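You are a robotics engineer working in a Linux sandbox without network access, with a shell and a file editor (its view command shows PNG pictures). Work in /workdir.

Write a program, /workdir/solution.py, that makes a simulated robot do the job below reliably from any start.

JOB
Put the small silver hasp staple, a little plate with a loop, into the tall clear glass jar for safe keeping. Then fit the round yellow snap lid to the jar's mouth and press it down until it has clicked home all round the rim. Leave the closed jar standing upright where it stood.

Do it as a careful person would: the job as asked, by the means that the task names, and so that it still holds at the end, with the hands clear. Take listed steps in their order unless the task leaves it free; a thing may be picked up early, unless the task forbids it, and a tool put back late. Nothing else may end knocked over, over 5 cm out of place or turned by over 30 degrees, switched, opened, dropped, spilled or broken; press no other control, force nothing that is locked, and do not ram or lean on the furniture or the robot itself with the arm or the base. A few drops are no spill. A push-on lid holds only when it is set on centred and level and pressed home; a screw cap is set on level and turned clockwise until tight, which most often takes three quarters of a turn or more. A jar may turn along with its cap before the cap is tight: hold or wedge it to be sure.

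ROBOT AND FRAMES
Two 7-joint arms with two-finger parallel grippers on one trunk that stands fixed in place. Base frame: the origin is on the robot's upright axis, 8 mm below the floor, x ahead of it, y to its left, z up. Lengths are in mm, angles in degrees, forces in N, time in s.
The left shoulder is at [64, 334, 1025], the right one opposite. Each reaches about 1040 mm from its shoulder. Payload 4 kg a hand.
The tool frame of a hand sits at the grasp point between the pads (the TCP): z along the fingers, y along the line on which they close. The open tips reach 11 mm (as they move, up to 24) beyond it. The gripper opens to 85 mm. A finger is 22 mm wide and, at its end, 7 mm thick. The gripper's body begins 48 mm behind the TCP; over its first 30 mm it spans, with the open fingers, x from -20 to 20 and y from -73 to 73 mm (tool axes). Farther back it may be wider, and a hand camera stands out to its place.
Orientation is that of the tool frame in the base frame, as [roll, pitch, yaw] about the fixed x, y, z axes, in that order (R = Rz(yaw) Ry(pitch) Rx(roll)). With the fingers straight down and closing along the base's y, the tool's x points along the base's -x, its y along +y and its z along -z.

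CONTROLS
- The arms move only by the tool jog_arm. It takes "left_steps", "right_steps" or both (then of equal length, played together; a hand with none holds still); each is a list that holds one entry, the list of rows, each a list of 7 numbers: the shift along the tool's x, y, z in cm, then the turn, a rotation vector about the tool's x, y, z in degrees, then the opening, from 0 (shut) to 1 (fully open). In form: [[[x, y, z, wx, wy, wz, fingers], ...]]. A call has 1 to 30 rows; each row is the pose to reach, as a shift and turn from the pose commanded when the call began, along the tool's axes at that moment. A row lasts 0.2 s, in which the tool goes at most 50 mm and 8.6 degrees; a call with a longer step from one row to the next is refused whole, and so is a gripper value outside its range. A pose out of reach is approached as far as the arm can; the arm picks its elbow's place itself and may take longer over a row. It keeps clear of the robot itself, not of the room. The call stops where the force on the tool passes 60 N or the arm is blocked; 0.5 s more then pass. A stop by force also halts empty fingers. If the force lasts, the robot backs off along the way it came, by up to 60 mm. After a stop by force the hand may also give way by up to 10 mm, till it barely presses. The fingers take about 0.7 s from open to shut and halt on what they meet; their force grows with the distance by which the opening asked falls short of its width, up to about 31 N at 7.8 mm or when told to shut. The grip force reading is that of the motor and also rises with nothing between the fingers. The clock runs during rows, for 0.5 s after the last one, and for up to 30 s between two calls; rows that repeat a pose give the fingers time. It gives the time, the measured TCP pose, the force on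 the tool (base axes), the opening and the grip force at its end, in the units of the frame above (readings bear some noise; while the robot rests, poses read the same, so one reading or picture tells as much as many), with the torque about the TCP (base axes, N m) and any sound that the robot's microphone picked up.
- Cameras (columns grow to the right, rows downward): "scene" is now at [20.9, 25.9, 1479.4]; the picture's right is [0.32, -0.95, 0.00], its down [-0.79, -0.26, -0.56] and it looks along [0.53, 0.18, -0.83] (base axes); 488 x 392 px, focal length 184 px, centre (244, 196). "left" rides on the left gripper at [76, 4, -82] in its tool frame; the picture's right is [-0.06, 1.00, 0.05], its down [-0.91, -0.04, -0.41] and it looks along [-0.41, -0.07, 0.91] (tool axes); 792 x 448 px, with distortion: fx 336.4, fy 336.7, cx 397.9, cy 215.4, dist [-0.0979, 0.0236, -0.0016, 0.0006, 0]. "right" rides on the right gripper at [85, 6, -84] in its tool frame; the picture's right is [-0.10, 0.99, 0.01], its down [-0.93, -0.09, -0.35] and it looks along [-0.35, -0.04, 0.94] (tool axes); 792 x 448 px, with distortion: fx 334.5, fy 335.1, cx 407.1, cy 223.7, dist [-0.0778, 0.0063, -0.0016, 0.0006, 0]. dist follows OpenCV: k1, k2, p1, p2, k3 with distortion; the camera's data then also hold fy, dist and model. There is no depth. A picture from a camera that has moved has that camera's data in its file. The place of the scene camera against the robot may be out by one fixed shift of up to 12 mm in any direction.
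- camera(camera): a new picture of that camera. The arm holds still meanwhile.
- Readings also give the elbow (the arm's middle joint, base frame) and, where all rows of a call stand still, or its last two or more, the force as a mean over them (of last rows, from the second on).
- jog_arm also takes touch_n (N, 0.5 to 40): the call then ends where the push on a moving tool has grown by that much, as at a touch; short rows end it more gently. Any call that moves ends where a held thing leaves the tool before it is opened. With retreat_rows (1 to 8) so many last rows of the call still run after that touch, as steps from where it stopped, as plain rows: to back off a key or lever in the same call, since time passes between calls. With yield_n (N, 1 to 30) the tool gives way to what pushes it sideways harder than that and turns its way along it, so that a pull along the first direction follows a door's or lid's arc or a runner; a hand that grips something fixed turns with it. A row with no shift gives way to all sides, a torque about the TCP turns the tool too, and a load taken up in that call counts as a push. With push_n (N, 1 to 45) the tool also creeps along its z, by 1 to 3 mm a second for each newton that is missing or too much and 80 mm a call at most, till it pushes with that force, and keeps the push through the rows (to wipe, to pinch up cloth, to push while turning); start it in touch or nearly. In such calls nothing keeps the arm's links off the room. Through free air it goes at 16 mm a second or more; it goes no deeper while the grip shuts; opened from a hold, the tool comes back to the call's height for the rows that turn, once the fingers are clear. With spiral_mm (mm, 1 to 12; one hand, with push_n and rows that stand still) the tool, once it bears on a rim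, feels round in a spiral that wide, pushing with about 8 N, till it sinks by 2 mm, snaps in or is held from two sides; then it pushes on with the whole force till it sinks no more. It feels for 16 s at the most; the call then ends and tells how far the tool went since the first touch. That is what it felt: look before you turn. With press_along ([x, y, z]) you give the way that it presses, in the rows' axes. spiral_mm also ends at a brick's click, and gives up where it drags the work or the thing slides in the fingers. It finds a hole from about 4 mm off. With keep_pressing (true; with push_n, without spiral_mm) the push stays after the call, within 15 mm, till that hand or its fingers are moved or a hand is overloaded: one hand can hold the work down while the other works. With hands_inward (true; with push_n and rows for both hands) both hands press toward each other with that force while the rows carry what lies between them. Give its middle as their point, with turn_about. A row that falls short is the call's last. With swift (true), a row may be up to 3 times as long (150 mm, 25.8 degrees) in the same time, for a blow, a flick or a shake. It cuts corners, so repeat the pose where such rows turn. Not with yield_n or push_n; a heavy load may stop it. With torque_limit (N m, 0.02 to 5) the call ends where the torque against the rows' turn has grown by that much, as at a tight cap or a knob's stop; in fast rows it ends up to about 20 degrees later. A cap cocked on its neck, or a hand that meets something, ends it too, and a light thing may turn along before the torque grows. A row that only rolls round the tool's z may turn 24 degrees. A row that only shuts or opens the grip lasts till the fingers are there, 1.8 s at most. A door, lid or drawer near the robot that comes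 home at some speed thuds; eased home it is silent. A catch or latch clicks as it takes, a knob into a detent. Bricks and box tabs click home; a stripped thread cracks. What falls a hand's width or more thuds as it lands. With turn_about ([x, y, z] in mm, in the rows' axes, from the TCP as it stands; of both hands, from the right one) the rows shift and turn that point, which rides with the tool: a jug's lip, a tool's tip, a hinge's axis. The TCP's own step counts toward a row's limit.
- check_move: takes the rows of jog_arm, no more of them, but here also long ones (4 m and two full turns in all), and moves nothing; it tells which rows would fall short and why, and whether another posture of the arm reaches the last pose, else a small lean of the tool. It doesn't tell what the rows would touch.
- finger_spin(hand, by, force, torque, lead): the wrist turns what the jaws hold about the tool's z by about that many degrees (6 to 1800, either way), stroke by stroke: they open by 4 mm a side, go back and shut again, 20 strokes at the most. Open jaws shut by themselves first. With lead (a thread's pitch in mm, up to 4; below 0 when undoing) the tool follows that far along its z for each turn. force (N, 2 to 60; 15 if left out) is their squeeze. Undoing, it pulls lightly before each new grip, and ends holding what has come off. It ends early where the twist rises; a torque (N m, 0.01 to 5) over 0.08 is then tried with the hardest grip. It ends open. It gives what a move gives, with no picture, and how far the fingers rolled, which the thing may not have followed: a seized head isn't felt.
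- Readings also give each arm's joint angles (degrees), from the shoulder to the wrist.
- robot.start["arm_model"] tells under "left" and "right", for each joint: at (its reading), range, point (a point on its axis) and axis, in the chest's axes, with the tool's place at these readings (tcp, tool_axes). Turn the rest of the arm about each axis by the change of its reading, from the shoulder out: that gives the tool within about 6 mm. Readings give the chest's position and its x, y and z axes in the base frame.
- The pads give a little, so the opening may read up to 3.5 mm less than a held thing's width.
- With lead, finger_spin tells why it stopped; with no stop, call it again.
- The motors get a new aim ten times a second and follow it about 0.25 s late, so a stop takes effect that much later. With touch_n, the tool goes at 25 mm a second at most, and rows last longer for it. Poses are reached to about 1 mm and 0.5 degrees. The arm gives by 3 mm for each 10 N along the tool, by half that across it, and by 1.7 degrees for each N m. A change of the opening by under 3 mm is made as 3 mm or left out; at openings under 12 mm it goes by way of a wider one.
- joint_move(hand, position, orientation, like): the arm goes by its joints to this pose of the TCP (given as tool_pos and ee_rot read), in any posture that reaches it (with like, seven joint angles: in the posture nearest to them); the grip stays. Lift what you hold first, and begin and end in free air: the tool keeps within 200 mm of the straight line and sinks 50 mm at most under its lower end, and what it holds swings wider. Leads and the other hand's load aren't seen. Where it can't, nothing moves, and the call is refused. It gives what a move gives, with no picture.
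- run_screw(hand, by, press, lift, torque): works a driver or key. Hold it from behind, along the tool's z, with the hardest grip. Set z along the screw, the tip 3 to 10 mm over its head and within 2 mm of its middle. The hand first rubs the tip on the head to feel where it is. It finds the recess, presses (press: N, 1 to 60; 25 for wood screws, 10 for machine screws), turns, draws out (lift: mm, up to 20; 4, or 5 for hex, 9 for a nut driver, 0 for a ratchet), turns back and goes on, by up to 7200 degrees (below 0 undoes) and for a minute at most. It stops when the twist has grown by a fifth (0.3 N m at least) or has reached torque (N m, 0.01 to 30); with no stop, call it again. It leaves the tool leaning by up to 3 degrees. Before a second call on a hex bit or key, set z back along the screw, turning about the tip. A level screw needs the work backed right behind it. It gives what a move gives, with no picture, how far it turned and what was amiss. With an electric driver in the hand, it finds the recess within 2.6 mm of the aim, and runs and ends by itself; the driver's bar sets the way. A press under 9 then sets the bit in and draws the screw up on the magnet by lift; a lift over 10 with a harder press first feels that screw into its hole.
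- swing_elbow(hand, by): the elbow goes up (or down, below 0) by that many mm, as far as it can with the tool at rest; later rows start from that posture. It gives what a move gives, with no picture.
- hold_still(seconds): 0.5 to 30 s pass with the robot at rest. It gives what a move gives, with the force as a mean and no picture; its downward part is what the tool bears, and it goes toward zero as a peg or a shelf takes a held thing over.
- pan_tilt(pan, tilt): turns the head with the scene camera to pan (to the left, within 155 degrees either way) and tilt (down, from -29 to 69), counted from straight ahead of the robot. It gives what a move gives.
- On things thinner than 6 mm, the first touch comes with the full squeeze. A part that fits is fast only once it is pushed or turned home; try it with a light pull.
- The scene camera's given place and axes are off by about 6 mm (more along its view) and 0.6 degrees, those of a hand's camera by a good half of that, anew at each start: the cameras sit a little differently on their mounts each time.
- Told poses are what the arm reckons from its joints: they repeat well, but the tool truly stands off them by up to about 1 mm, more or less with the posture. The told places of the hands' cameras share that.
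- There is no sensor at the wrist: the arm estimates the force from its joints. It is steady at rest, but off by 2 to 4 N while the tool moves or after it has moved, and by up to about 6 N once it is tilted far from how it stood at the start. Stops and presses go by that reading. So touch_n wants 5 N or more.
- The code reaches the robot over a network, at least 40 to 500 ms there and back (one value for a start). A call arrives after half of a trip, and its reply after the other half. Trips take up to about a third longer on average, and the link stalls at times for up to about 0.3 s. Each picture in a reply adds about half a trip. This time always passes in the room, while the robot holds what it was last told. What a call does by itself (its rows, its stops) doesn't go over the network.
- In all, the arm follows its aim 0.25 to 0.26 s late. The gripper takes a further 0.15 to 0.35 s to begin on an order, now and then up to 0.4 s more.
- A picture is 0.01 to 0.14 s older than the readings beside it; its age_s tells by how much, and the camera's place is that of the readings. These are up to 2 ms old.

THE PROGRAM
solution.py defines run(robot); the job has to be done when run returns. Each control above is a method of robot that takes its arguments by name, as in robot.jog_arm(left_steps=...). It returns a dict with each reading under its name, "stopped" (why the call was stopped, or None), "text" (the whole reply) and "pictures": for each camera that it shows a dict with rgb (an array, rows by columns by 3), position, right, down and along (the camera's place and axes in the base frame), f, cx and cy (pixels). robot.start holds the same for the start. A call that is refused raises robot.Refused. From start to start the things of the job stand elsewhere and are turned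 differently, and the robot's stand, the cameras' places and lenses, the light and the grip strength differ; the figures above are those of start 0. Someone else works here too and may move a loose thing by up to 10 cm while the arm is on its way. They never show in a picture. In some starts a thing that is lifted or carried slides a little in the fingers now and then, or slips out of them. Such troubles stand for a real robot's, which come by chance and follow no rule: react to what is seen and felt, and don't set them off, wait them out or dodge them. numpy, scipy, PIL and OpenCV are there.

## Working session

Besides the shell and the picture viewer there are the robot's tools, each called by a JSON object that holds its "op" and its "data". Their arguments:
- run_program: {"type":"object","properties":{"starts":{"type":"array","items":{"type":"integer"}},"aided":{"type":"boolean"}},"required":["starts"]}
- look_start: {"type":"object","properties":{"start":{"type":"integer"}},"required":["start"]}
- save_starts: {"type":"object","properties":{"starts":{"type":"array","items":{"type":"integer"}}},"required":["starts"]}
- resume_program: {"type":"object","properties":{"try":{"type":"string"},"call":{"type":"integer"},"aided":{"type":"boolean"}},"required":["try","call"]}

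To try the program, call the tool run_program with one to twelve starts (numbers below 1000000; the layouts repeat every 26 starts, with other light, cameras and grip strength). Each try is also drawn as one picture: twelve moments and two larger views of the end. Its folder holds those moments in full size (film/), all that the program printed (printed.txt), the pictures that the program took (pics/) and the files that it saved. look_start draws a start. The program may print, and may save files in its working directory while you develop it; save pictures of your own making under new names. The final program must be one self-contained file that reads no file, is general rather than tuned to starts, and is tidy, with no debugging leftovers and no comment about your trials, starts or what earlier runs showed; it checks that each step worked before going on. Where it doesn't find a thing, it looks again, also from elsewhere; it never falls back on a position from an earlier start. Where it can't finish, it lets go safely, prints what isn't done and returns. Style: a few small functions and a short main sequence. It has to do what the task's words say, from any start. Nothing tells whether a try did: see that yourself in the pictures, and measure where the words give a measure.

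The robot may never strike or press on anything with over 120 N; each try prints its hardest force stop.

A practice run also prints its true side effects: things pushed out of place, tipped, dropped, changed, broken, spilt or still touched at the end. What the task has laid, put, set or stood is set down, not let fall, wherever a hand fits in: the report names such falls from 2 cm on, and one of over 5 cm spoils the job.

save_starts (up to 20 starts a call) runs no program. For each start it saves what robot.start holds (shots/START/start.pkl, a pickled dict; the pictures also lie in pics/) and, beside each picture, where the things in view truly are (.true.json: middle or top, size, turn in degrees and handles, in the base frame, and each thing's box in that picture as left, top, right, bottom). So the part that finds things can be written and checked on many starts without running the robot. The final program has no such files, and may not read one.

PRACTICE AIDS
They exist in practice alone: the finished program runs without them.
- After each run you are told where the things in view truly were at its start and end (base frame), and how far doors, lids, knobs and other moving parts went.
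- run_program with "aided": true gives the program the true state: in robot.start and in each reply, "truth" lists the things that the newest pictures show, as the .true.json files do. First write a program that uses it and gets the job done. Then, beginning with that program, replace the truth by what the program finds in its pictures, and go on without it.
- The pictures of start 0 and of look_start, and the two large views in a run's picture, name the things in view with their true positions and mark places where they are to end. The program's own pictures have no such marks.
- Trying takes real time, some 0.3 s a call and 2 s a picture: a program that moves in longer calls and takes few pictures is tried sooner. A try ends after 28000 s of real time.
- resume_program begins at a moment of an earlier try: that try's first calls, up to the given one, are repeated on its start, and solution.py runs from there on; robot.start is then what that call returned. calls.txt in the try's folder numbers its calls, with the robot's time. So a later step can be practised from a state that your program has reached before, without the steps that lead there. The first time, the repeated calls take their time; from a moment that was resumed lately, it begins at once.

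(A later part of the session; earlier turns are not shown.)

```bash
cd /workdir && cat parts/z_dev.py && wc -l parts/*.py && cat parts/d_task.py
```

```text
# ======== dev logging
import pickle as _pk, inspect as _in
np.set_printoptions(precision=2, suppress=True, linewidth=220)
_LOG=open('log.txt','w'); _PICS=[]; _T={}
def _log(*a): print(*a,file=_LOG,flush=True)
def _who(): return '/'.join(f.function for f in _in.stack()[2:5] if not f.function.startswith(('_','<','go','persist','run')))
def _truth(rep):
    for t in rep.get('truth') or []:
        if t['name'] in ('lid','glass storage jar','hasp staple'):
            v=(t['centre'],t['tilt'],t['yaw'])
            if _T.get(t['name'])!=v: _T[t['name']]=v; _log('      TRUTH',t['name'],*v)
_move=Arms.move
def _m(self,goals,**kw):
    ok=_move(self,goals,**kw); r=self.reading
    _log(r['clock'],_who(),kw,ok,r['stopped'] or '',[l for l in r['text'].splitlines() if l.startswith('heard')] or '')
    for h in goals: _log('     ',h[0],self.pose(h)[0],'err',(self.pose(h)[0]-goals[h][0]).round(1),'hd',round(bearing(goals[h][1][:,2])),'F',r[h+'_wrist_force'],'op',r[h+'_opening'],np.round(r[h+'_joint angles']).astype(int))
    return ok
Arms.move=_m
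def _look(self,hands=HANDS):
    poses={h:self.arms.pose(h) for h in HANDS}; jaws={h:self.arms.opening(h) for h in HANDS}; out=[]
    for h in hands:
        rep=self.arms.robot.camera(camera=h); _truth(rep); v=View(h,rep['pictures'][h],poses,jaws,self.mounts[h]); out.append(v)
        p=dict(rep['pictures'][h]); p['rgb']=cv2.imencode('.png',p['rgb'])[1]
        _PICS.append(dict(hand=h,picture=p,poses=poses,jaws=jaws,mount=v.mount,nudge=v.nudge,who=_who(),truth=dict(_T),bench=self.bench,jar=self.jar)); _log('   pic',len(_PICS)-1,h)
    return out
Scene.look=_look
def _wrap(name,fmt=lambda r:r):
    f=globals()[name]
    def _g(*a,**k):
        r=f(*a,**k); _log('  ',name,_who(),fmt(r)); return r
    globals()[name]=_g
for _n in ('calibrate','fit_staple','plan_carry','plan_slide'): _wrap(_n)
_wrap('plan_reach',lambda r:(r[0],round(bearing(r[1][:,2])),r[1][2]))
_wrap('metal_glints',lambda r:np.array([g for g,p in r])*100)
_search=search
def search(views,ev,*a):
    r=_search(views,ev,*a)
    if hasattr(ev,'__name__'): _log('   search',ev.__name__,_who(),r[0][:3],(r[0][3:]*100),round(r[1],2))
    return r
_cj=Scene.check_jar
def _c(self,views):
    _log('   check_jar',np.sum([jar_evidence(v,self.jar[None],3) for v in views],0)[:,0]); _cj(self,views)
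Scene.check_jar=_c
_feel=LidHold.feel
def _f(self):
    r=_feel(self); _log('   felt',r,'squeeze',round(self.squeeze,1),'pressure',round(self.pressure()-self.idle,1),'idle',round(self.idle,1),'trim',round(self.trim,1)); return r
LidHold.feel=_f
_run=run
def run(robot):
    try: _run(robot)
    finally: _pk.dump(_PICS,open('views.pkl','wb'))
_run2=run
def run(robot):
    _run2(robot)
    robot.pan_tilt(pan=150,tilt=0)
    for h in HANDS: robot.joint_move(hand=h,position=[500,600*SIDE[h],1300],orientation=Rotation.from_matrix(attitude(70*SIDE[h],-50)).as_euler('xyz',degrees=True).tolist())
  111 parts/a_geometry.py
  220 parts/b_vision.py
  210 parts/c_robot.py
  250 parts/d_task.py
   58 parts/z_dev.py
  849 total
# ---------------------------------------------------------------- the staple

def pick_staple(arms, scene):
    """Look closely at the staple, feel for the bench beside it and pinch its loop."""
    staple = scene.find_staple()
    hand, turn = plan_reach([staple.foot], PINCH_JAWS, [(scene.jar, JAR_HEIGHT), (scene.lid, LID_HEIGHT)], staple.yaw)
    lean = abs(turn[2, 1])

    def above(height):
        return {hand: pose_with(PINCH_POINT, staple.foot + height * UP, turn)}

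    arms.go(stance(ASIDE) | above(TRAVEL_HEIGHT), jaws=PINCH_JAWS)
    scene.check_jar(scene.look())
    arms.go(above(60), step=10, touch_n=10)
    near = fit_staple(scene.look([hand]), staple.foot)
    if near.score < 0.38:
        scene.doubted.append(staple.foot)
        raise scene.missing("staple")
    staple = near
    arms.go(above(30), step=10, touch_n=8)
    arms.move(above(-8), step=2, touch_n=6)
    floor = arms.corners(hand, -1)[:, 2].min() - 7 * lean + 0.3
    if abs(floor - scene.bench) > min(7, 2.5 + scene.bench_error):
        raise Setback("the fingers did not come down on the bench beside the staple")
    scene.bench, scene.bench_error = floor, 0.4
    arms.move(arms.shifted([hand], (6 - 10 * lean) * UP))
    arms.move(arms.shifted([hand], 0), jaws=0, rest=2)
    arms.rise(scene.overhead())
    if not arms.pinches(hand):
        raise Setback("the fingers came up without the staple")


def lower_into_jar(arms, scene, hand):
    """Reach as deep into the jar as the hand fits, and let the staple go there."""
    heading = bearing(scene.jar - SHOULDER[hand])
    overs = [pose_with(PINCH_POINT, scene.jar + TRAVEL_HEIGHT * UP + ahead * unit(heading), attitude(heading, pitch))
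             for pitch, ahead in ((80, 7), (72, 12), (65, 15), (58, 18), (51, 18), (45, 18))]
    position, turn = next((pose for pose in overs if can_reach(hand, pose)), overs[-1])
    depth = next(d for d in count(60) if clearance((position - d * UP, turn), 16, scene.jar, JAR_HEIGHT) < 3)
    arms.go(stance(ASIDE) | {hand: (position, turn)}, step=20)
    scene.check_jar(scene.look())
    arms.go(arms.shifted([hand], -depth * UP), step=5, touch_n=7)
    scene.check_jar(scene.look())
    if not arms.pinches(hand):
        raise Setback("the staple has slipped from the fingers")
    arms.heard = ""
    arms.move(arms.shifted([hand], 0), jaws=arms.opening(hand) + 14, rest=4)
    if "thud" not in arms.heard:
        raise Setback("the staple was not heard to land")


def stow_staple(arms, scene):
    if not any(map(arms.pinches, HANDS)):
        if scene.staple_in_jar():
            return
        pick_staple(arms, scene)
    lower_into_jar(arms, scene, next(filter(arms.pinches, HANDS)))


# ---------------------------------------------------------------- the lid

def round_lid(foot, headings, gap):
    return {hand: rim_pose(foot, heading, gap) for hand, heading in zip(HANDS, headings)}


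class LidHold:
    """The lid squeezed between the four fingertips of both hands."""

    def __init__(self, arms, headings):
        self.arms, self.headings, self.squeeze, self.trim = arms, headings, 8.0, 0.0
        self.idle = self.pressure()

    def across(self):
        return unit(self.headings.mean() + 90)

    def pressure(self):
        return (self.arms.force("left") - self.arms.force("right")) @ self.across() / 2

    def feel(self):
        """The lid's foot, from the circle through the fingertips; also evens out the next move's hold."""
        corners = np.vstack([self.arms.corners(hand, 1) for hand in HANDS])
        middle = corners.mean(0)
        flat = (corners - middle)[:, :2]
        middle[:2] += np.linalg.lstsq(np.c_[2 * flat, np.ones(4)], (flat ** 2).sum(1), rcond=None)[0][:2]
        if abs(span(corners - middle).mean() - LID_RADIUS) > 4.5:
            raise Setback("the lid is not between the hands")
        lacking = RIM_FORCE - (self.pressure() - self.idle)
        if abs(lacking) > 1.5:
            self.squeeze = np.clip(self.squeeze + 0.6 * lacking, 7, 20)
        self.trim += 0.35 * (corners[2:, 2].mean() - corners[:2, 2].mean())
        return middle - RIM_HEIGHT * UP

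    def move(self, foot, step):
        for _ in range(3):
            inward = self.trim * UP - self.squeeze * self.across()
            goals = {hand: rim_pose(foot + SIDE[hand] * inward, heading) for hand, heading in zip(HANDS, self.headings)}
            arrived = self.arms.move(goals, step=step, rest=2, give=40)
            felt = self.feel()
            if arrived:
                return felt
        raise Setback("the hands are held up")

    def carry(self, start, end, headings, height):
        """Lift the lid from one foot to a height and bring it over another."""
        way = np.linspace(np.r_[start[:2], height], np.r_[end[:2], height], 3)
        for foot, self.headings in zip(way, np.linspace(self.headings, headings, 3)):
            self.move(foot, 15)

    def centre(self, foot):
        """Bring the lid exactly to a foot; return where the hands have to aim for that."""
        aim = foot
        for _ in range(5):
            miss = foot - self.move(aim, 5)
            if span(miss) < 0.4:
                break
            aim = aim + miss
        return aim

    def release(self):
        self.arms.back_off({hand: (self.arms.pose(hand)[0] - RIM_GAP * unit(heading), attitude(heading, RIM_PITCH))
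                            for hand, heading in zip(HANDS, self.headings)}, 4)


def slide_lid(arms, scene):
    """Draw the lid over the bench with a fingertip, to where both hands can take it."""
    spot = plan_slide(scene)
    hand, turn = plan_reach([scene.lid + 20 * UP, spot + 20 * UP], 0, [(scene.jar, JAR_HEIGHT)])

    def above(height):
        return {hand: pose_with([-11, 0, tip_reach(0)], scene.lid + height * UP, turn)}

    arms.go(stance(ASIDE) | above(TRAVEL_HEIGHT), jaws=0)
    arms.go(above(LID_HEIGHT + 10), step=10, touch_n=10)
    if arms.move(above(LID_HEIGHT - 16), step=2, touch_n=6):
        raise Setback("the fingertip did not meet the lid")
    arms.move(arms.shifted([hand], -8 * UP), step=3, give=40)
    arms.move(arms.shifted([hand], spot - scene.lid), step=6, give=40)
    arms.rise(scene.overhead())


def reach_round_lid(arms, scene, headings):
    """Bring the fingertips down beside the lid's rim, looking on the way; return the lid's foot."""
    arms.go(round_lid(np.r_[scene.lid[:2], scene.bench + CARRY_HEIGHT + 15], headings, RIM_GAP), jaws=RIM_JAWS)
    views = scene.look()
    scene.check_jar(views)
    score, foot = fit_level_lid(views, scene.lid, (10, 10, 0))
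    if score < 0.3:
        raise Setback("the lid has moved")
    arms.go(round_lid(foot + UP, headings, RIM_GAP), step=8, touch_n=10)
    foot = fit_near_lid(scene.look(), foot)[0]
    foot[2] = max(foot[2], scene.bench)
    arms.move(round_lid(foot, headings, 1), step=4, rest=2)
    return foot


def set_lid_on(hold, scene):
    """Centre the lid over the mouth and lower it; where it rides on the rim, try toward its low side."""
    seat, slid = scene.jar + SEATED_HEIGHT * UP, 0
    for _ in range(5):
        felt = hold.move(hold.centre(seat + (15 - slid) * UP) - 20 * UP, 2)
        foot, slope = fit_near_lid(scene.look(), felt)
        if foot[2] < seat[2] - 3:
            raise Setback("the jar does not bear the lid")
        if foot[2] < seat[2] + 2 and span(slope) < 0.05:
            return foot
        seat, slid = seat - 2.5 * slope / max(span(slope), 0.02), foot[2] - felt[2]
    raise Setback("the lid does not sink into the jar's mouth")


def fit_lid(arms, scene, first, last):
    """Take the lid and set it on the jar, or else back where it lay; return its foot."""
    start, height = reach_round_lid(arms, scene, first), scene.bench + CARRY_HEIGHT
    hold = LidHold(arms, first)
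    try:
        for lift in (0, 0, 20):
            hold.move(start + lift * UP, 4)
        hold.carry(start, scene.jar, last, height)
        return set_lid_on(hold, scene)
    except Setback:
        hold.carry(hold.feel(), start, first, height)
        hold.move(start, 8)
        raise
    finally:
        hold.release()


def press_lid(arms, foot, headings):
    """Press with four fingertips spaced round the lid, harder and harder until it has snapped."""
    tips = np.array([-11, 0, tip_reach(PRESS_JAWS)])
    spots = {hand: foot + LID_HEIGHT * UP + SIDE[hand] * PRESS_OFFSET * unit(headings.mean() + 90) for hand in HANDS}

    def above(height):
        return {hand: pose_with(tips, spots[hand] + height * UP, attitude(heading, PRESS_PITCH))
                for hand, heading in zip(HANDS, headings)}

    def load():
        return sum(arms.force(hand)[2] for hand in HANDS)

    arms.go(arms.shifted(HANDS, 40 * UP), step=10)
    arms.go(above(18), jaws=PRESS_JAWS, step=15)
    arms.go(above(5), step=4, rest=2)
    idle = load()
    for _ in range(16):
        drift = {hand: (arms.corners(hand, -1).mean(0) - spots[hand]) * [1, 1, 0] for hand in HANDS}
        arms.move({hand: (position - 4.5 * UP - drift[hand], turn) for hand, (position, turn) in arms.aim.items()},
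                  step=3, rest=2, give=80)
        if load() - idle > PRESS_FORCES["snap" not in arms.heard]:
            break
    arms.back_off(above(18), 4)
    if "snap" not in arms.heard:
        raise Setback("the lid did not snap")


def close_jar(arms, scene):
    if "snap" not in arms.heard:
        if span(scene.lid - scene.jar) > JAR_RADIUS and widest(rim_grips(scene.lid, scene.jar)) < 138:
            slide_lid(arms, scene)
            scene.survey()
        first, last = plan_carry(scene)
        press_lid(arms, fit_lid(arms, scene, first, last), last)
        arms.rise(scene.overhead())
        fit_near_lid(scene.look(), scene.jar + SEATED_HEIGHT * UP)


# ---------------------------------------------------------------- the job

def persist(step, arms, scene, tries=6):
    """Survey the bench and try the step, anew after each setback; True once it has worked."""
    for _ in range(tries):
        try:
            scene.survey()
            step(arms, scene)
            return True
        except (Setback, arms.robot.Refused) as setback:
            print(f"{step.__name__}: {setback}")
        finally:
            arms.rise(scene.overhead())
    return False


def run(robot):
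    arms = Arms(robot)
    scene = Scene(arms)
    if not persist(stow_staple, arms, scene):
        print("Not done: the staple is not in the jar, and the lid is not on.")
    elif not persist(close_jar, arms, scene):
        print("Not done: the staple is in the jar, but the lid is not pressed home.")
    else:
        print("Done: the staple is in the jar and the lid has snapped home.")
    arms.move(stance(ASIDE))
```

```bash
cd /workdir && cat parts/a_geometry.py parts/c_robot.py; cat mk.sh ed.py lg.sh dv.py
```

```text
"""Put the hasp staple into the glass jar, then fit the snap lid and press it home.

The lid is wider than a gripper opens, so both hands carry it between their open fingertips.
Lengths are in mm and angles in degrees. A hand's pose is (position, rotation matrix) in the base
frame; a thing's foot is the middle of its underside.
"""
from collections import namedtuple
from contextlib import suppress
from functools import partial
from itertools import count, product

import cv2
import numpy as np
from scipy import ndimage
from scipy.optimize import least_squares
from scipy.spatial.transform import Rotation

UP = np.array([0.0, 0.0, 1.0])
HANDS = ("left", "right")
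SIDE = {"left": 1, "right": -1}
SHOULDER = {hand: np.array([64.0, 334.0 * SIDE[hand], 1025.0]) for hand in HANDS}
ARM_REACH, HAND_LENGTH, JAWS_OPEN = 718, 310, 85

JAR_RADIUS, JAR_HEIGHT, JAR_FLOOR = 50.0, 164.0, 5.0
LID_RADIUS, LID_HEIGHT, PLUG_HEIGHT = 49.5, 25.0, 9.5
SEATED_HEIGHT = JAR_HEIGHT - PLUG_HEIGHT + 1
# How the staple can lie: its plate's level half width, other half width, slope and middle's height.
STAPLE_LIES = ((15, 11, 0, 1.5), (11, 15, 53, 13), (15, 11, 80, 11))

PINCH_POINT, PINCH_JAWS = np.array([0.0, 0.0, 16.0]), 50
RIM_PITCH, RIM_JAWS, RIM_HEIGHT, RIM_GAP, RIM_FORCE = 45, 60, 18.5, 12, 13
PRESS_PITCH, PRESS_JAWS, PRESS_OFFSET, PRESS_FORCES = 40, 44, 27, (36, 62)
TRAVEL_HEIGHT, CARRY_HEIGHT = 225, 190

WORK_MIDDLE, WORK_HALF = np.array([720.0, 0.0, 0.0]), (270, 560, 0)
# Position, heading and pitch of the left and the right hand while they photograph the bench, or wait.
LOOKOUTS = ((((520, 310, 1090), -5, 38), ((520, -230, 1090), 10, 38)),
            (((610, 110, 1070), 20, 48), ((680, -370, 1050), 70, 32)),
            (((680, 450, 1050), -70, 32), ((610, -20, 1070), -20, 48)))
LOOKOUT_SHIFTS = ((0, 0, 0), (20, 70, 0), (20, -90, 0), (-60, 0, 0))
ASIDE = (((670, 470, 1060), -65, 30), ((670, -450, 1060), 65, 30))
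BRIGHT, BLUE = np.float32([1, 1, 1]) / 3, np.float32([-0.6, -0.4, 1])

Staple = namedtuple("Staple", "score foot yaw")


class Setback(Exception):
    """A step's check has failed."""


# ---------------------------------------------------------------- geometry

def unit(heading):
    angle = np.radians(heading)
    return np.stack([np.cos(angle), np.sin(angle), 0 * angle], -1)


def bearing(way):
    return np.degrees(np.arctan2(way[..., 1], way[..., 0]))


def span(way):
    return np.hypot(way[..., 0], way[..., 1])


def grid(middle, half, step):
    axes = [np.arange(-(h // s), h // s + 1) * s for h, s in np.broadcast(half, step)]
    return (middle + np.stack(np.meshgrid(*axes, indexing="ij"), -1)).squeeze()


def attitude(heading, pitch, lean=0):
    """Fingers along the heading and pitched down, camera on top, the whole hand leaning sideways."""
    return Rotation.from_euler("yxz", [pitch, lean, heading], degrees=True).as_matrix()[:, ::-1] * [1, -1, 1]


def tip_reach(jaws):
    """How far the fingertips stand beyond the TCP."""
    return np.sqrt(57.5 ** 2 - (jaws / 2 - 5.5) ** 2) - 33


def pose_with(tool_point, place, turn):
    return place - turn @ tool_point, turn


def rim_pose(foot, heading, gap=0):
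    """Both fingertips' upper corners on the lid's rim, or a gap short of it."""
    place = foot + RIM_HEIGHT * UP - (np.sqrt(LID_RADIUS ** 2 - RIM_JAWS ** 2 / 4) + gap) * unit(heading)
    return pose_with([11, 0, tip_reach(RIM_JAWS)], place, attitude(heading, RIM_PITCH))


def can_reach(hand, pose):
    return np.linalg.norm(pose[0] - HAND_LENGTH * pose[1][:, 2] - SHOULDER[hand]) < ARM_REACH


def hand_balls(pose, jaws):
    """Middles and radii of balls that cover the fingers, knuckles, camera and wrist."""
    half, tip = jaws / 2, tip_reach(jaws)
    one_side = [(0, half + 3, tip - 9, 12), (0, half + 8, tip - 30, 15), (0, half / 2 + 30, tip - 55, 18),
                (0, half / 4 + 44, -65, 20), (88, 0, -95, 26), (58, 30, -155, 22), (-35, 0, -82, 24),
                *((0, 0, z, 47) for z in range(-115, -HAND_LENGTH, -38))]
    balls = np.array([(x, y * side, z, r) for x, y, z, r in one_side for side in (-1, 1)])
    return pose[0] + balls[:, :3] @ pose[1].T, balls[:, 3]


def clearance(pose, jaws, foot, height):
    """Distance from a hand to the wall of the jar, or to the rim of the lid."""
    middles, radii = hand_balls(pose, jaws)
    above = np.maximum(middles[:, 2] - foot[2] - height, 0)
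    return (np.hypot(span(middles - foot) - JAR_RADIUS + 2, above) - radii - 2).min()


# ---------------------------------------------------------------- robot and scene

class Arms:
    """Moves the hands to poses in the base frame and keeps the newest readings."""

    def __init__(self, robot):
        self.robot, self.reading, self.heard = robot, robot.start, ""
        self.aim = {hand: self.pose(hand) for hand in HANDS}
        self.jaws = dict.fromkeys(HANDS, JAWS_OPEN)

    def pose(self, hand):
        turn = Rotation.from_euler("xyz", self.reading[hand + "_ee_rot"], degrees=True)
        return np.array(self.reading[hand + "_tool_pos"]), turn.as_matrix()

    def opening(self, hand):
        return self.reading[hand + "_opening"]

    def force(self, hand):
        return np.array(self.reading[hand + "_wrist_force"])

    def pinches(self, hand):
        return self.jaws[hand] == 0 and self.opening(hand) > 0.3

    def corners(self, hand, edge):
        """The upper (edge 1) or lower (edge -1) corners of a hand's two fingertips."""
        (position, turn), jaws = self.pose(hand), self.opening(hand)
        return np.array([position + turn @ [11 * edge, side * jaws / 2, tip_reach(jaws)] for side in (-1, 1)])

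    def unfold(self, goals):
        """Go to the goals by the joints, into postures with the elbows up and outward."""
        for hand, (position, turn) in goals.items():
            angles = Rotation.from_matrix(turn).as_euler("xyz", degrees=True)
            with suppress(self.robot.Refused):
                self.reading = self.robot.joint_move(hand=hand, position=position.tolist(), orientation=angles.tolist(),
                                                     like=[-25 * SIDE[hand], 45, -45 * SIDE[hand], 80, 0, 60, 0])
                self.aim[hand] = position, turn
        self.move(goals)

    def move(self, goals, jaws=None, step=40, rest=0, give=6, **options):
        """Go straight to the goals; True unless the move was stopped or ended more than `give` off."""
        changes = {}
        for hand, (position, turn) in goals.items():
            start, axes = self.aim[hand]
            self.jaws[hand] = self.jaws[hand] if jaws is None else jaws
            changes[hand] = axes.T @ (position - start), Rotation.from_matrix(axes.T @ turn).as_rotvec(degrees=True)
        count = min(int((np.linalg.norm(list(changes.values()), axis=2) / [step, 8]).max()) + 1, 30 - rest)
        shares = [min(row / count, 1) for row in range(1, count + rest + 1)]
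        for hand, (shift, turn) in changes.items():
            options[hand + "_steps"] = [[[*s * shift / 10, *s * turn, self.jaws[hand] / JAWS_OPEN] for s in shares]]
        self.reading = self.robot.jog_arm(**options)
        self.heard += "".join(line for line in self.reading["text"].splitlines() if line.startswith("heard"))
        arrived = [hand for hand in goals
                   if not self.reading["stopped"] and np.linalg.norm(self.pose(hand)[0] - goals[hand][0]) < give]
        self.aim.update({hand: goals[hand] if hand in arrived else self.pose(hand) for hand in goals})
        return len(arrived) == len(goals)

    def go(self, goals, **options):
        """A move that has to arrive."""
        if not self.move(goals, **options):
            raise Setback(self.reading["stopped"] or "a hand fell short of its goal")

    def shifted(self, hands, by):
        return {hand: (self.aim[hand][0] + by, self.aim[hand][1]) for hand in hands}

    def back_off(self, goals, step):
        """Move out of contact; the robot halts such a move each time a thing leaves a hand."""
        return any(self.move(goals, step=step) for _ in range(3))

    def rise(self, height):
        """Lift both hands straight up to at least this height, and open those that hold nothing."""
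        self.back_off({hand: (position + max(height - position[2], 0) * UP, turn)
                       for hand, (position, turn) in self.aim.items()}, 20)
        empty = [hand for hand in HANDS if self.jaws[hand] < JAWS_OPEN and not self.pinches(hand)]
        if empty:
            self.move(self.shifted(empty, 0), jaws=JAWS_OPEN)


def stance(stands, shift=0):
    return {hand: (np.add(position, shift, dtype=float), attitude(heading, pitch))
            for hand, (position, heading, pitch) in zip(HANDS, stands)}


class Scene:
    """What is known of the bench and the things on it."""

    def __init__(self, arms):
        self.arms, self.mounts = arms, {hand: np.zeros(6) for hand in HANDS}
        self.bench = self.middle = self.jar = self.lid = None
        self.bench_error, self.misses, self.views, self.doubted = 30, 0, [], []

    def look(self, hands=HANDS):
        poses = {hand: self.arms.pose(hand) for hand in HANDS}
        jaws = {hand: self.arms.opening(hand) for hand in HANDS}
        return [View(hand, self.arms.robot.camera(camera=hand)["pictures"][hand], poses, jaws, self.mounts[hand])
                for hand in hands]

    def missing(self, thing):
        """Note a failed search, so that the next survey is made from elsewhere."""
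        self.misses += 1
        return Setback(f"the {thing} is not seen where it was sought")

    def doubts(self, spot):
        """How often a look has failed to show the thing expected at this spot."""
        return sum(span(spot - other) < 15 for other in self.doubted)

    def survey(self):
        """Photograph the bench from six places and find its height, the jar and the lid."""
        shift = LOOKOUT_SHIFTS[self.misses % len(LOOKOUT_SHIFTS)]
        middle, self.views = WORK_MIDDLE + shift, []
        for stands in LOOKOUTS:
            self.arms.unfold(stance(stands, shift))
            self.views += self.look()
        if self.bench is None:
            self.bench = max(np.arange(680.0, 900, 4),
                             key=lambda z: agreement(self.views, grid(middle + z * UP, WORK_HALF, 5)).mean())
        for _ in range(2):
            self.bench = calibrate(self.views, self.mounts, middle + self.bench * UP, self.bench_error)
        self.middle = middle + self.bench * UP
        self.jar, score = search(self.views, jar_evidence, self.middle, WORK_HALF, 5, (4, 3, 2, 1, 1))
        if score < 0.3:
            raise self.missing("jar")
        on_bench = fit_level_lid(self.views, self.middle, WORK_HALF)
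        on_jar = fit_level_lid(self.views, self.jar + SEATED_HEIGHT * UP, (20, 20, 10))
        score, self.lid = on_jar if on_jar[0] > on_bench[0] else on_bench
        if score < 0.3:
            raise self.missing("lid")

    def check_jar(self, views):
        """Call for a new survey if the jar seems gone, unless one has already confirmed this place."""
        total, weight = np.sum([jar_evidence(view, self.jar[None], 3) for view in views], 0)[:, 0]
        if weight > 0.4 and total < 0.2 * weight and not self.doubts(self.jar):
            self.doubted.append(self.jar)
            raise Setback("the jar seems to have moved")

    def staple_in_jar(self):
        return fit_staple(self.views, self.jar + JAR_FLOOR * UP, 32).score > 0.28

    def find_staple(self):
        def merit(glint, staple):
            return glint * staple.score / (1 + (span(staple.foot - self.jar) / 800) ** 2) / (1 + self.doubts(staple.foot))

        found = [(glint, fit_staple(self.views, spot)) for glint, spot in metal_glints(self.views, self.middle, WORK_HALF, 6)]
        return max(found, key=lambda pair: merit(*pair))[1]

    def front_edge(self):
        """The direction into the bench, and how far along it the bench begins."""
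        points = grid(self.middle, WORK_HALF, 4)
        flat = agreement(self.views, points) - 0.4
        edges = product(unit(np.arange(-30, 31, 2)), range(400, 800, 5))
        return max(edges, key=lambda edge: flat[points @ edge[0] > edge[1]].sum())

    def overhead(self):
        return self.bench + TRAVEL_HEIGHT + 15


# ---------------------------------------------------------------- planning

def plan_reach(spots, jaws, obstacles, yaw=None):
    """The hand and attitude that best get down to these spots, if possible with the jaws along a yaw."""
    options = []
    for hand, heading, pitch, lean in product(HANDS, range(-100, 101, 5), (45, 55, 65), (0, -15, 15)):
        turn = attitude(heading, pitch, lean)
        poses = [pose_with(PINCH_POINT, spot + 14 * UP, turn) for spot in spots]
        if all(can_reach(hand, (position + (TRAVEL_HEIGHT - 14) * UP, turn)) for position, _ in poses):
            room = min(clearance(pose, jaws, *obstacle) for pose in poses for obstacle in obstacles)
            skew = 0 if yaw is None else abs((heading - yaw) % 180 - 90)
            way = spots[0] - SHOULDER[hand]
            strain = 0.03 * abs(heading - bearing(way)) + 0.03 * span(way) - 0.1 * pitch + 0.4 * abs(lean)
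            if room > 0:
                options.append((min(room, 25) - 0.15 * skew - strain, hand, turn))
    if not options:
        raise Setback("no hand can get there")
    return max(options, key=lambda option: option[0])[1:]


def rim_grips(foot, jar):
    """Pairs of headings from which the left and the right hand can hold the lid at this foot."""
    lifted, on_jar = np.r_[foot[:2], jar[2] + CARRY_HEIGHT], span(foot - jar) < JAR_RADIUS
    free = [[heading for heading in range(-114, 115, 3) if can_reach(hand, rim_pose(lifted, heading))
             and (on_jar or clearance(rim_pose(foot, heading), RIM_JAWS, jar, JAR_HEIGHT) > 12)] for hand in HANDS]
    return [np.array(pair) for pair in product(*free) if 120 <= pair[1] - pair[0] <= 168]


def widest(grips):
    return max(map(np.ptp, grips), default=0)


def plan_carry(scene):
    """Headings for taking the lid and for setting it on: far apart, with little turn in between."""
    ends = rim_grips(scene.lid, scene.jar), rim_grips(scene.jar, scene.jar)
    width = min(map(widest, ends))
    if not width:
        raise Setback("the hands can't reach round the lid")
    pairs = product(*([grip for grip in grips if np.ptp(grip) == width] for grips in ends))
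    return min(pairs, key=lambda pair: abs(pair[0][0] - pair[1][0]) + 0.5 * abs(pair[1].mean()))


def plan_slide(scene):
    """A place nearby on the bench to which the lid can slide and where both hands get round it."""
    inward, edge = scene.front_edge()

    def merit(spot):
        passing = span(np.linspace(scene.lid, spot, 20) - scene.jar)
        if spot @ inward < min(edge + 60, scene.lid @ inward - 1) or passing.min() < min(passing[0], 2.4 * JAR_RADIUS):
            return -np.inf
        return min(widest(rim_grips(spot, scene.jar)), 156) - 0.1 * span(spot - scene.lid)

    return max(grid(scene.lid, (210, 210, 0), 14).reshape(-1, 3), key=merit)


cat parts/[a-d]_*.py > main.py
cat main.py "$@" > solution.py
python3 -c "import main"
def sub(f,*pairs):
    f='/workdir/parts/'+f; s=open(f).read()
    for a,b in zip(pairs[::2],pairs[1::2]):
        assert s.count(a)==1,(s.count(a),a)
        s=s.replace(a,b)
    open(f,'w').write(s)
# usage: lg.sh run from-pattern n
grep -v '   pic\|fit_staple find\|calibrate' runs/$1/log.txt | sed 's/np.float[0-9]*//g; s/; the commanded pose.*//' | awk "/$2/{f=1} f" | head -${3:-60} | cut -c1-170
import pickle,glob,time,sys
from main import *
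from mont import mont
np.set_printoptions(precision=2,suppress=True,linewidth=220)
def views(d):
    P=pickle.load(open(f'runs/{d}/views.pkl','rb')); V=[]
    for p in P:
        pic=dict(p['picture']); pic['rgb']=cv2.imdecode(pic['rgb'],1)
        v=View(p['hand'],pic,p['poses'],p['jaws'],p['mount']); v.nudge=p['nudge']; v.p=p; V.append(v)
    return V
def show(V,cols=3,k=0.66,marks=None):
    ims=[]
    for v in V:
        im=v.picture['rgb'][...,::-1].copy()
        if marks is not None:
            for u in v.project(np.array(marks)): cv2.circle(im,u.round().astype(int).tolist(),1,(0,0,255),-1)
        ims.append(cv2.resize(im,None,fx=k,fy=k,interpolation=cv2.INTER_AREA))
    mont(ims,cols,'tmp/a.png')
```

```bash
cd /workdir && cat parts/b_vision.py
```

```text
# ---------------------------------------------------------------- pictures

class View:
    """A hand camera's picture, with corrections to the camera's place and a mask over the hands."""

    def __init__(self, hand, picture, poses, jaws, mount):
        self.picture, self.mount, self.nudge = picture, mount, np.zeros(3)
        self.colour = np.log(picture["rgb"].astype(np.float32) + 12)
        self.grey = self.colour.mean(2)
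        self.free = np.zeros(self.grey.shape, np.float32)
        self.free[3:-3, 3:-3] = 1
        for other in HANDS:
            (self.mask_fingers if other == hand else self.mask_hand)(poses[other], jaws[other])

    def mask_fingers(self, pose, jaws):
        half, tip = jaws / 2, tip_reach(jaws)
        outline = [(14, half - 4, tip + 4), (14, half + 15, tip + 4), (14, half - 4, tip - 45),
                   (24, half + 38, tip - 45), (24, 76, -50), (24, 0, -50)]
        for side in (-1, 1):
            finger = np.array([(x * face, y * side, z) for x, y, z in outline for face in (-1, 1)])
            pixels = self.project(pose[0] + finger @ pose[1].T)
            cv2.fillConvexPoly(self.free, cv2.convexHull(pixels.astype(np.int32)), 0)

    def mask_hand(self, pose, jaws):
        middles, radii = hand_balls(pose, jaws)
        eye, axes = self.place()
        for pixel, radius, depth in zip(self.project(middles), radii, (middles - eye) @ axes[2]):
            if depth > 2 * radius:
                cv2.circle(self.free, pixel.astype(int).tolist(), int(1.3 * radius * self.picture["f"] / depth), 0, -1)

    def place(self):
        told = np.array([self.picture[name] for name in ("right", "down", "along")])
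        turn = Rotation.from_rotvec(self.mount[3:], degrees=True).as_matrix()
        return self.picture["position"] + self.mount[:3] @ told + self.nudge, turn @ told

    def project(self, points):
        eye, axes = self.place()
        x, y, z = np.moveaxis((points - eye) @ axes.T, -1, 0)
        x, y = x / np.maximum(z, 1), y / np.maximum(z, 1)
        lens = self.picture
        k1, k2, p1, p2, k3 = lens["dist"]
        r2 = np.minimum(x * x + y * y, 4)
        gain = 1 + r2 * (k1 + r2 * (k2 + r2 * k3)) + np.clip(2 * (p1 * y + p2 * x), -0.1, 0.1)
        return np.stack([lens["f"] * (x * gain + p2 * r2) + lens["cx"],
                         lens["fy"] * (y * gain + p1 * r2) + lens["cy"]], -1) - 0.5

    def sample(self, image, points):
        """The image's values at these points of the room, and whether each is in sight."""
        pixels = self.project(points).astype(np.float32)
        return (cv2.remap(image, pixels, None, cv2.INTER_LINEAR, borderMode=cv2.BORDER_REPLICATE),
                cv2.remap(self.free, pixels, None, cv2.INTER_NEAREST))


def blur(image, sigma):
    return cv2.GaussianBlur(image, (0, 0), sigma)


def texture(view, points, sigma=0.7):
    flat, seen = view.sample(blur(view.grey, sigma), points)
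    detail = blur(flat, 0.8) - blur(flat, 4)
    return detail / np.sqrt(blur(detail ** 2, 3) + 1e-5) * seen, seen


def agreement(views, points):
    """Near 1 where the views show the same texture at a level sheet of points, else near 0."""
    maps, seen = np.array([texture(view, points, 2) for view in views]).swapaxes(0, 1)
    power = (maps ** 2).sum(0)
    return blur(maps.sum(0) ** 2 - power, 4) / (blur((seen.sum(0) - 1) * power, 4) + 0.3)


def vertex(before, peak, after):
    return 0.5 * (before - after) / (before - 2 * peak + after - 1e-9)


def match_patches(views, middle, step=1.5, wide=22, slack=9):
    """Patches of bench seen twice: both views' numbers and where each view puts the patch."""
    points = grid(middle, WORK_HALF, step)
    maps, seen = zip(*(texture(view, points) for view in views))
    eyes = np.array([view.place()[0] for view in views])
    for row, col in product(*(range(wide, size - wide, 20) for size in points.shape[:2])):
        window, spot = np.s_[row - wide:row + wide + 1, col - wide:col + wide + 1], points[row, col]
        nearest = [k for k in np.argsort(np.linalg.norm(eyes - spot, axis=1)) if seen[k][window].all()]
        for a, b in ((a, b) for n, a in enumerate(nearest[:2]) for b in nearest[n + 1:]):
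            fit = cv2.matchTemplate(maps[b][window], maps[a][window][slack:-slack, slack:-slack], cv2.TM_CCOEFF_NORMED)
            i, j = np.unravel_index(fit.argmax(), fit.shape)
            if fit[i, j] > 0.6 and 0 < min(i, j) and max(i, j) < 2 * slack:
                shift = [i + vertex(*fit[i - 1:i + 2, j]) - slack, j + vertex(*fit[i, j - 1:j + 2]) - slack, 0]
                yield a, b, spot, spot + step * np.array(shift)


def calibrate(views, mounts, middle, doubt):
    """Adjust the cameras' places until the views agree on the bench top; return its height."""
    matches = list(match_patches(views, middle))
    if len(matches) < 30:
        raise Setback("the bench top can't be made out")
    pairs = np.array([match[:2] for match in matches])
    rise = np.zeros(1)
    unknowns = [rise, *mounts.values(), *(view.nudge for view in views)]
    spread = np.r_[doubt, [2.5, 2.5, 3.5, 0.3, 0.3, 0.3] * 2, [0.4] * 3 * len(views)]

    def places():
        return [np.array(part)[pairs] for part in zip(*(view.place() for view in views))]

    def misfit(values):
        for unknown, part in zip(unknowns, np.split(values, np.cumsum([len(u) for u in unknowns]))):
            unknown[:] = part
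        eyes, axes = places()
        ways = np.einsum("npij,npi->npj", axes, rays)
        hits = eyes + ways * (middle[2] + rise - eyes[..., 2:]) / ways[..., 2:]
        gaps = (hits[:, 0, :2] - hits[:, 1, :2]) / 0.5
        size = (gaps ** 2).sum(1, keepdims=True) + 1e-9
        return np.r_[(gaps * np.sqrt(np.log1p(size) / size)).ravel(), values / spread]

    old_eyes, old_axes = places()
    rays = np.einsum("npij,npj->npi", old_axes, np.array([match[2:] for match in matches]) - old_eyes)
    misfit(least_squares(misfit, np.concatenate(unknowns), x_scale=spread, ftol=1e-4, max_nfev=40).x)
    return middle[2] + rise[0]


# ---------------------------------------------------------------- finding things

def jar_evidence(view, feet, band):
    """How much darker the glass is than its background along both upright outlines."""
    way = view.place()[0] - feet
    swing = np.degrees(np.arccos(JAR_RADIUS / np.maximum(span(way), JAR_RADIUS)))
    axis = feet[:, None] + np.linspace(22, JAR_HEIGHT - 6, int(50 / band))[:, None] * UP
    total = weight = 0
    for side in (-1, 1):
        out = unit(bearing(way) + side * swing)[:, None]
        outer, seen = view.sample(view.grey, axis + (JAR_RADIUS + band) * out)
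        inner, also = view.sample(view.grey, axis + (JAR_RADIUS - band) * out)
        seen = seen * also * (span(way) > JAR_RADIUS + 15)[:, None]
        total += (np.clip((outer - inner) / 0.2, -1, 1) * seen).mean(1) / 2
        weight += seen.mean(1) / 2
    return total, weight


def lid_evidence(view, poses, band):
    """How much yellower the lid is than what shows just beyond its edge; a pose is foot and two slopes."""
    out = unit(np.arange(0, 360, 5 * max(band, 1)))
    near = (view.place()[0] - poses[:, :3]) @ out.T > LID_RADIUS + 10
    heights = np.where(near, PLUG_HEIGHT, LID_HEIGHT - 1) + LID_RADIUS * poses[:, 3:] @ out[:, :2].T
    axis = poses[:, None, :3] + heights[..., None] * UP
    yellow = view.colour @ (0.5 * BRIGHT - BLUE)
    outer, seen = view.sample(yellow, axis + (LID_RADIUS + band) * out)
    inner, also = view.sample(yellow, axis + (LID_RADIUS - band) * out)
    return (np.tanh((inner - outer) / 0.25) * seen * also).mean(1), (seen * also).mean(1)


def plate_evidence(lie, view, poses, band):
    """How clearly all four edges of the staple's plate show; a pose is foot and yaw."""
    across, along, slope, height = lie
    first = unit(poses[:, 3])
    second = unit(poses[:, 3] + 90) * np.cos(np.radians(slope)) + UP * np.sin(np.radians(slope))
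    image = view.colour @ np.c_[BRIGHT / 0.15, BLUE / 0.08]
    scores, seen = [], 1
    for out, reach, way, length in ((first, across, second, along), (second, along, first, across)):
        line = poses[:, None, :3] + height * UP + np.linspace(3 - length, length - 3, 8)[:, None] * way[:, None]
        for side in (-1, 1):
            outer, free = view.sample(image, line + side * (reach + band) * out[:, None])
            step = view.sample(image, line + side * (reach - band) * out[:, None])[0] - outer
            halves = np.tanh(step).reshape(-1, 2, 4, 2).mean(2)
            scores.append((abs(halves[..., 0]) + halves[..., 1]) / 2)
            seen = seen * free.mean(1)
    return np.sort(np.hstack(scores), 1)[:, :6].mean(1) * seen, seen


def search(views, evidence, pose, half, step, bands):
    """The pose with the best evidence and its score, sought on ever finer grids."""
    best = -1
    for band in bands:
        poses = grid(pose, half, step).reshape(-1, len(pose))
        total, weight = np.hstack([np.sum([evidence(view, part, band) for view in views], 0)
                                   for part in np.array_split(poses, len(poses) // 8000 + 1)])
        scores = total / (weight + 0.15 * len(views))
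        pose, best = poses[scores.argmax()], max(best, scores.max())
        half, step = np.minimum(half, step), np.divide(step, 2)
    return pose, best


def fit_level_lid(views, foot, half):
    pose, score = search(views, lid_evidence, [*foot, 0, 0], [*half, 0, 0], 5, (4, 3, 2, 2))
    return score, pose[:3]


def fit_near_lid(views, foot):
    """Foot and slopes of a lid right under both cameras."""
    pose, score = search(views, lid_evidence, [*foot, 0, 0], (6, 6, 12, 0.1875, 0.1875),
                         (2, 2, 4, 0.0625, 0.0625), (2, 1.2, 0.7, 0.7))
    if score < 0.25:
        raise Setback("the lid is not seen between the hands")
    return pose[:3], np.r_[pose[3:], 0]


def fit_staple(views, foot, half=10):
    fits = [search(views, partial(plate_evidence, lie), [*foot, 0], (half, half, 0, 180 if lie[2] else 90),
                   (2, 2, 1, 12), (2.5, 1.5, 1.5)) for lie in STAPLE_LIES]
    pose, score = max(fits, key=lambda fit: fit[1])
    return Staple(score, pose[:3], pose[3])


def metal_glints(views, middle, half, count):
    """Strength and place of small spots that are bluer than the bench and shine anew in each view."""
    points = grid(middle + 3 * UP, half, 2)
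    details, seen = [], []
    for view in views:
        flat, free = view.sample(view.colour @ np.c_[BRIGHT, BLUE], points)
        coarse = ndimage.median_filter(blur(flat, 1)[1::3, 1::3], (11, 11, 1))
        details.append(flat - cv2.resize(coarse, flat.shape[1::-1]))
        seen.append(cv2.erode(free, np.ones((9, 9)))[..., None])
    details, seen = np.array(details), np.array(seen)
    mean = (details * seen).sum(0) / (seen.sum(0) + 1e-6)
    change = (abs(details - mean) * seen).sum(0) / (seen.sum(0) + 0.5)
    metal = np.sqrt(np.clip(mean[..., 1], 0, 0.2) * np.minimum(change[..., 0] + 0.2 * abs(mean[..., 0]), 0.3))
    blob = blur(metal, 3) - 1.5 * blur(metal, 12)
    peaks = blob == ndimage.maximum_filter(blob, 21)
    best = np.argsort(-blob[peaks])[:count]
    return list(zip(blob[peaks][best], points[peaks][best] - 3 * UP))
```

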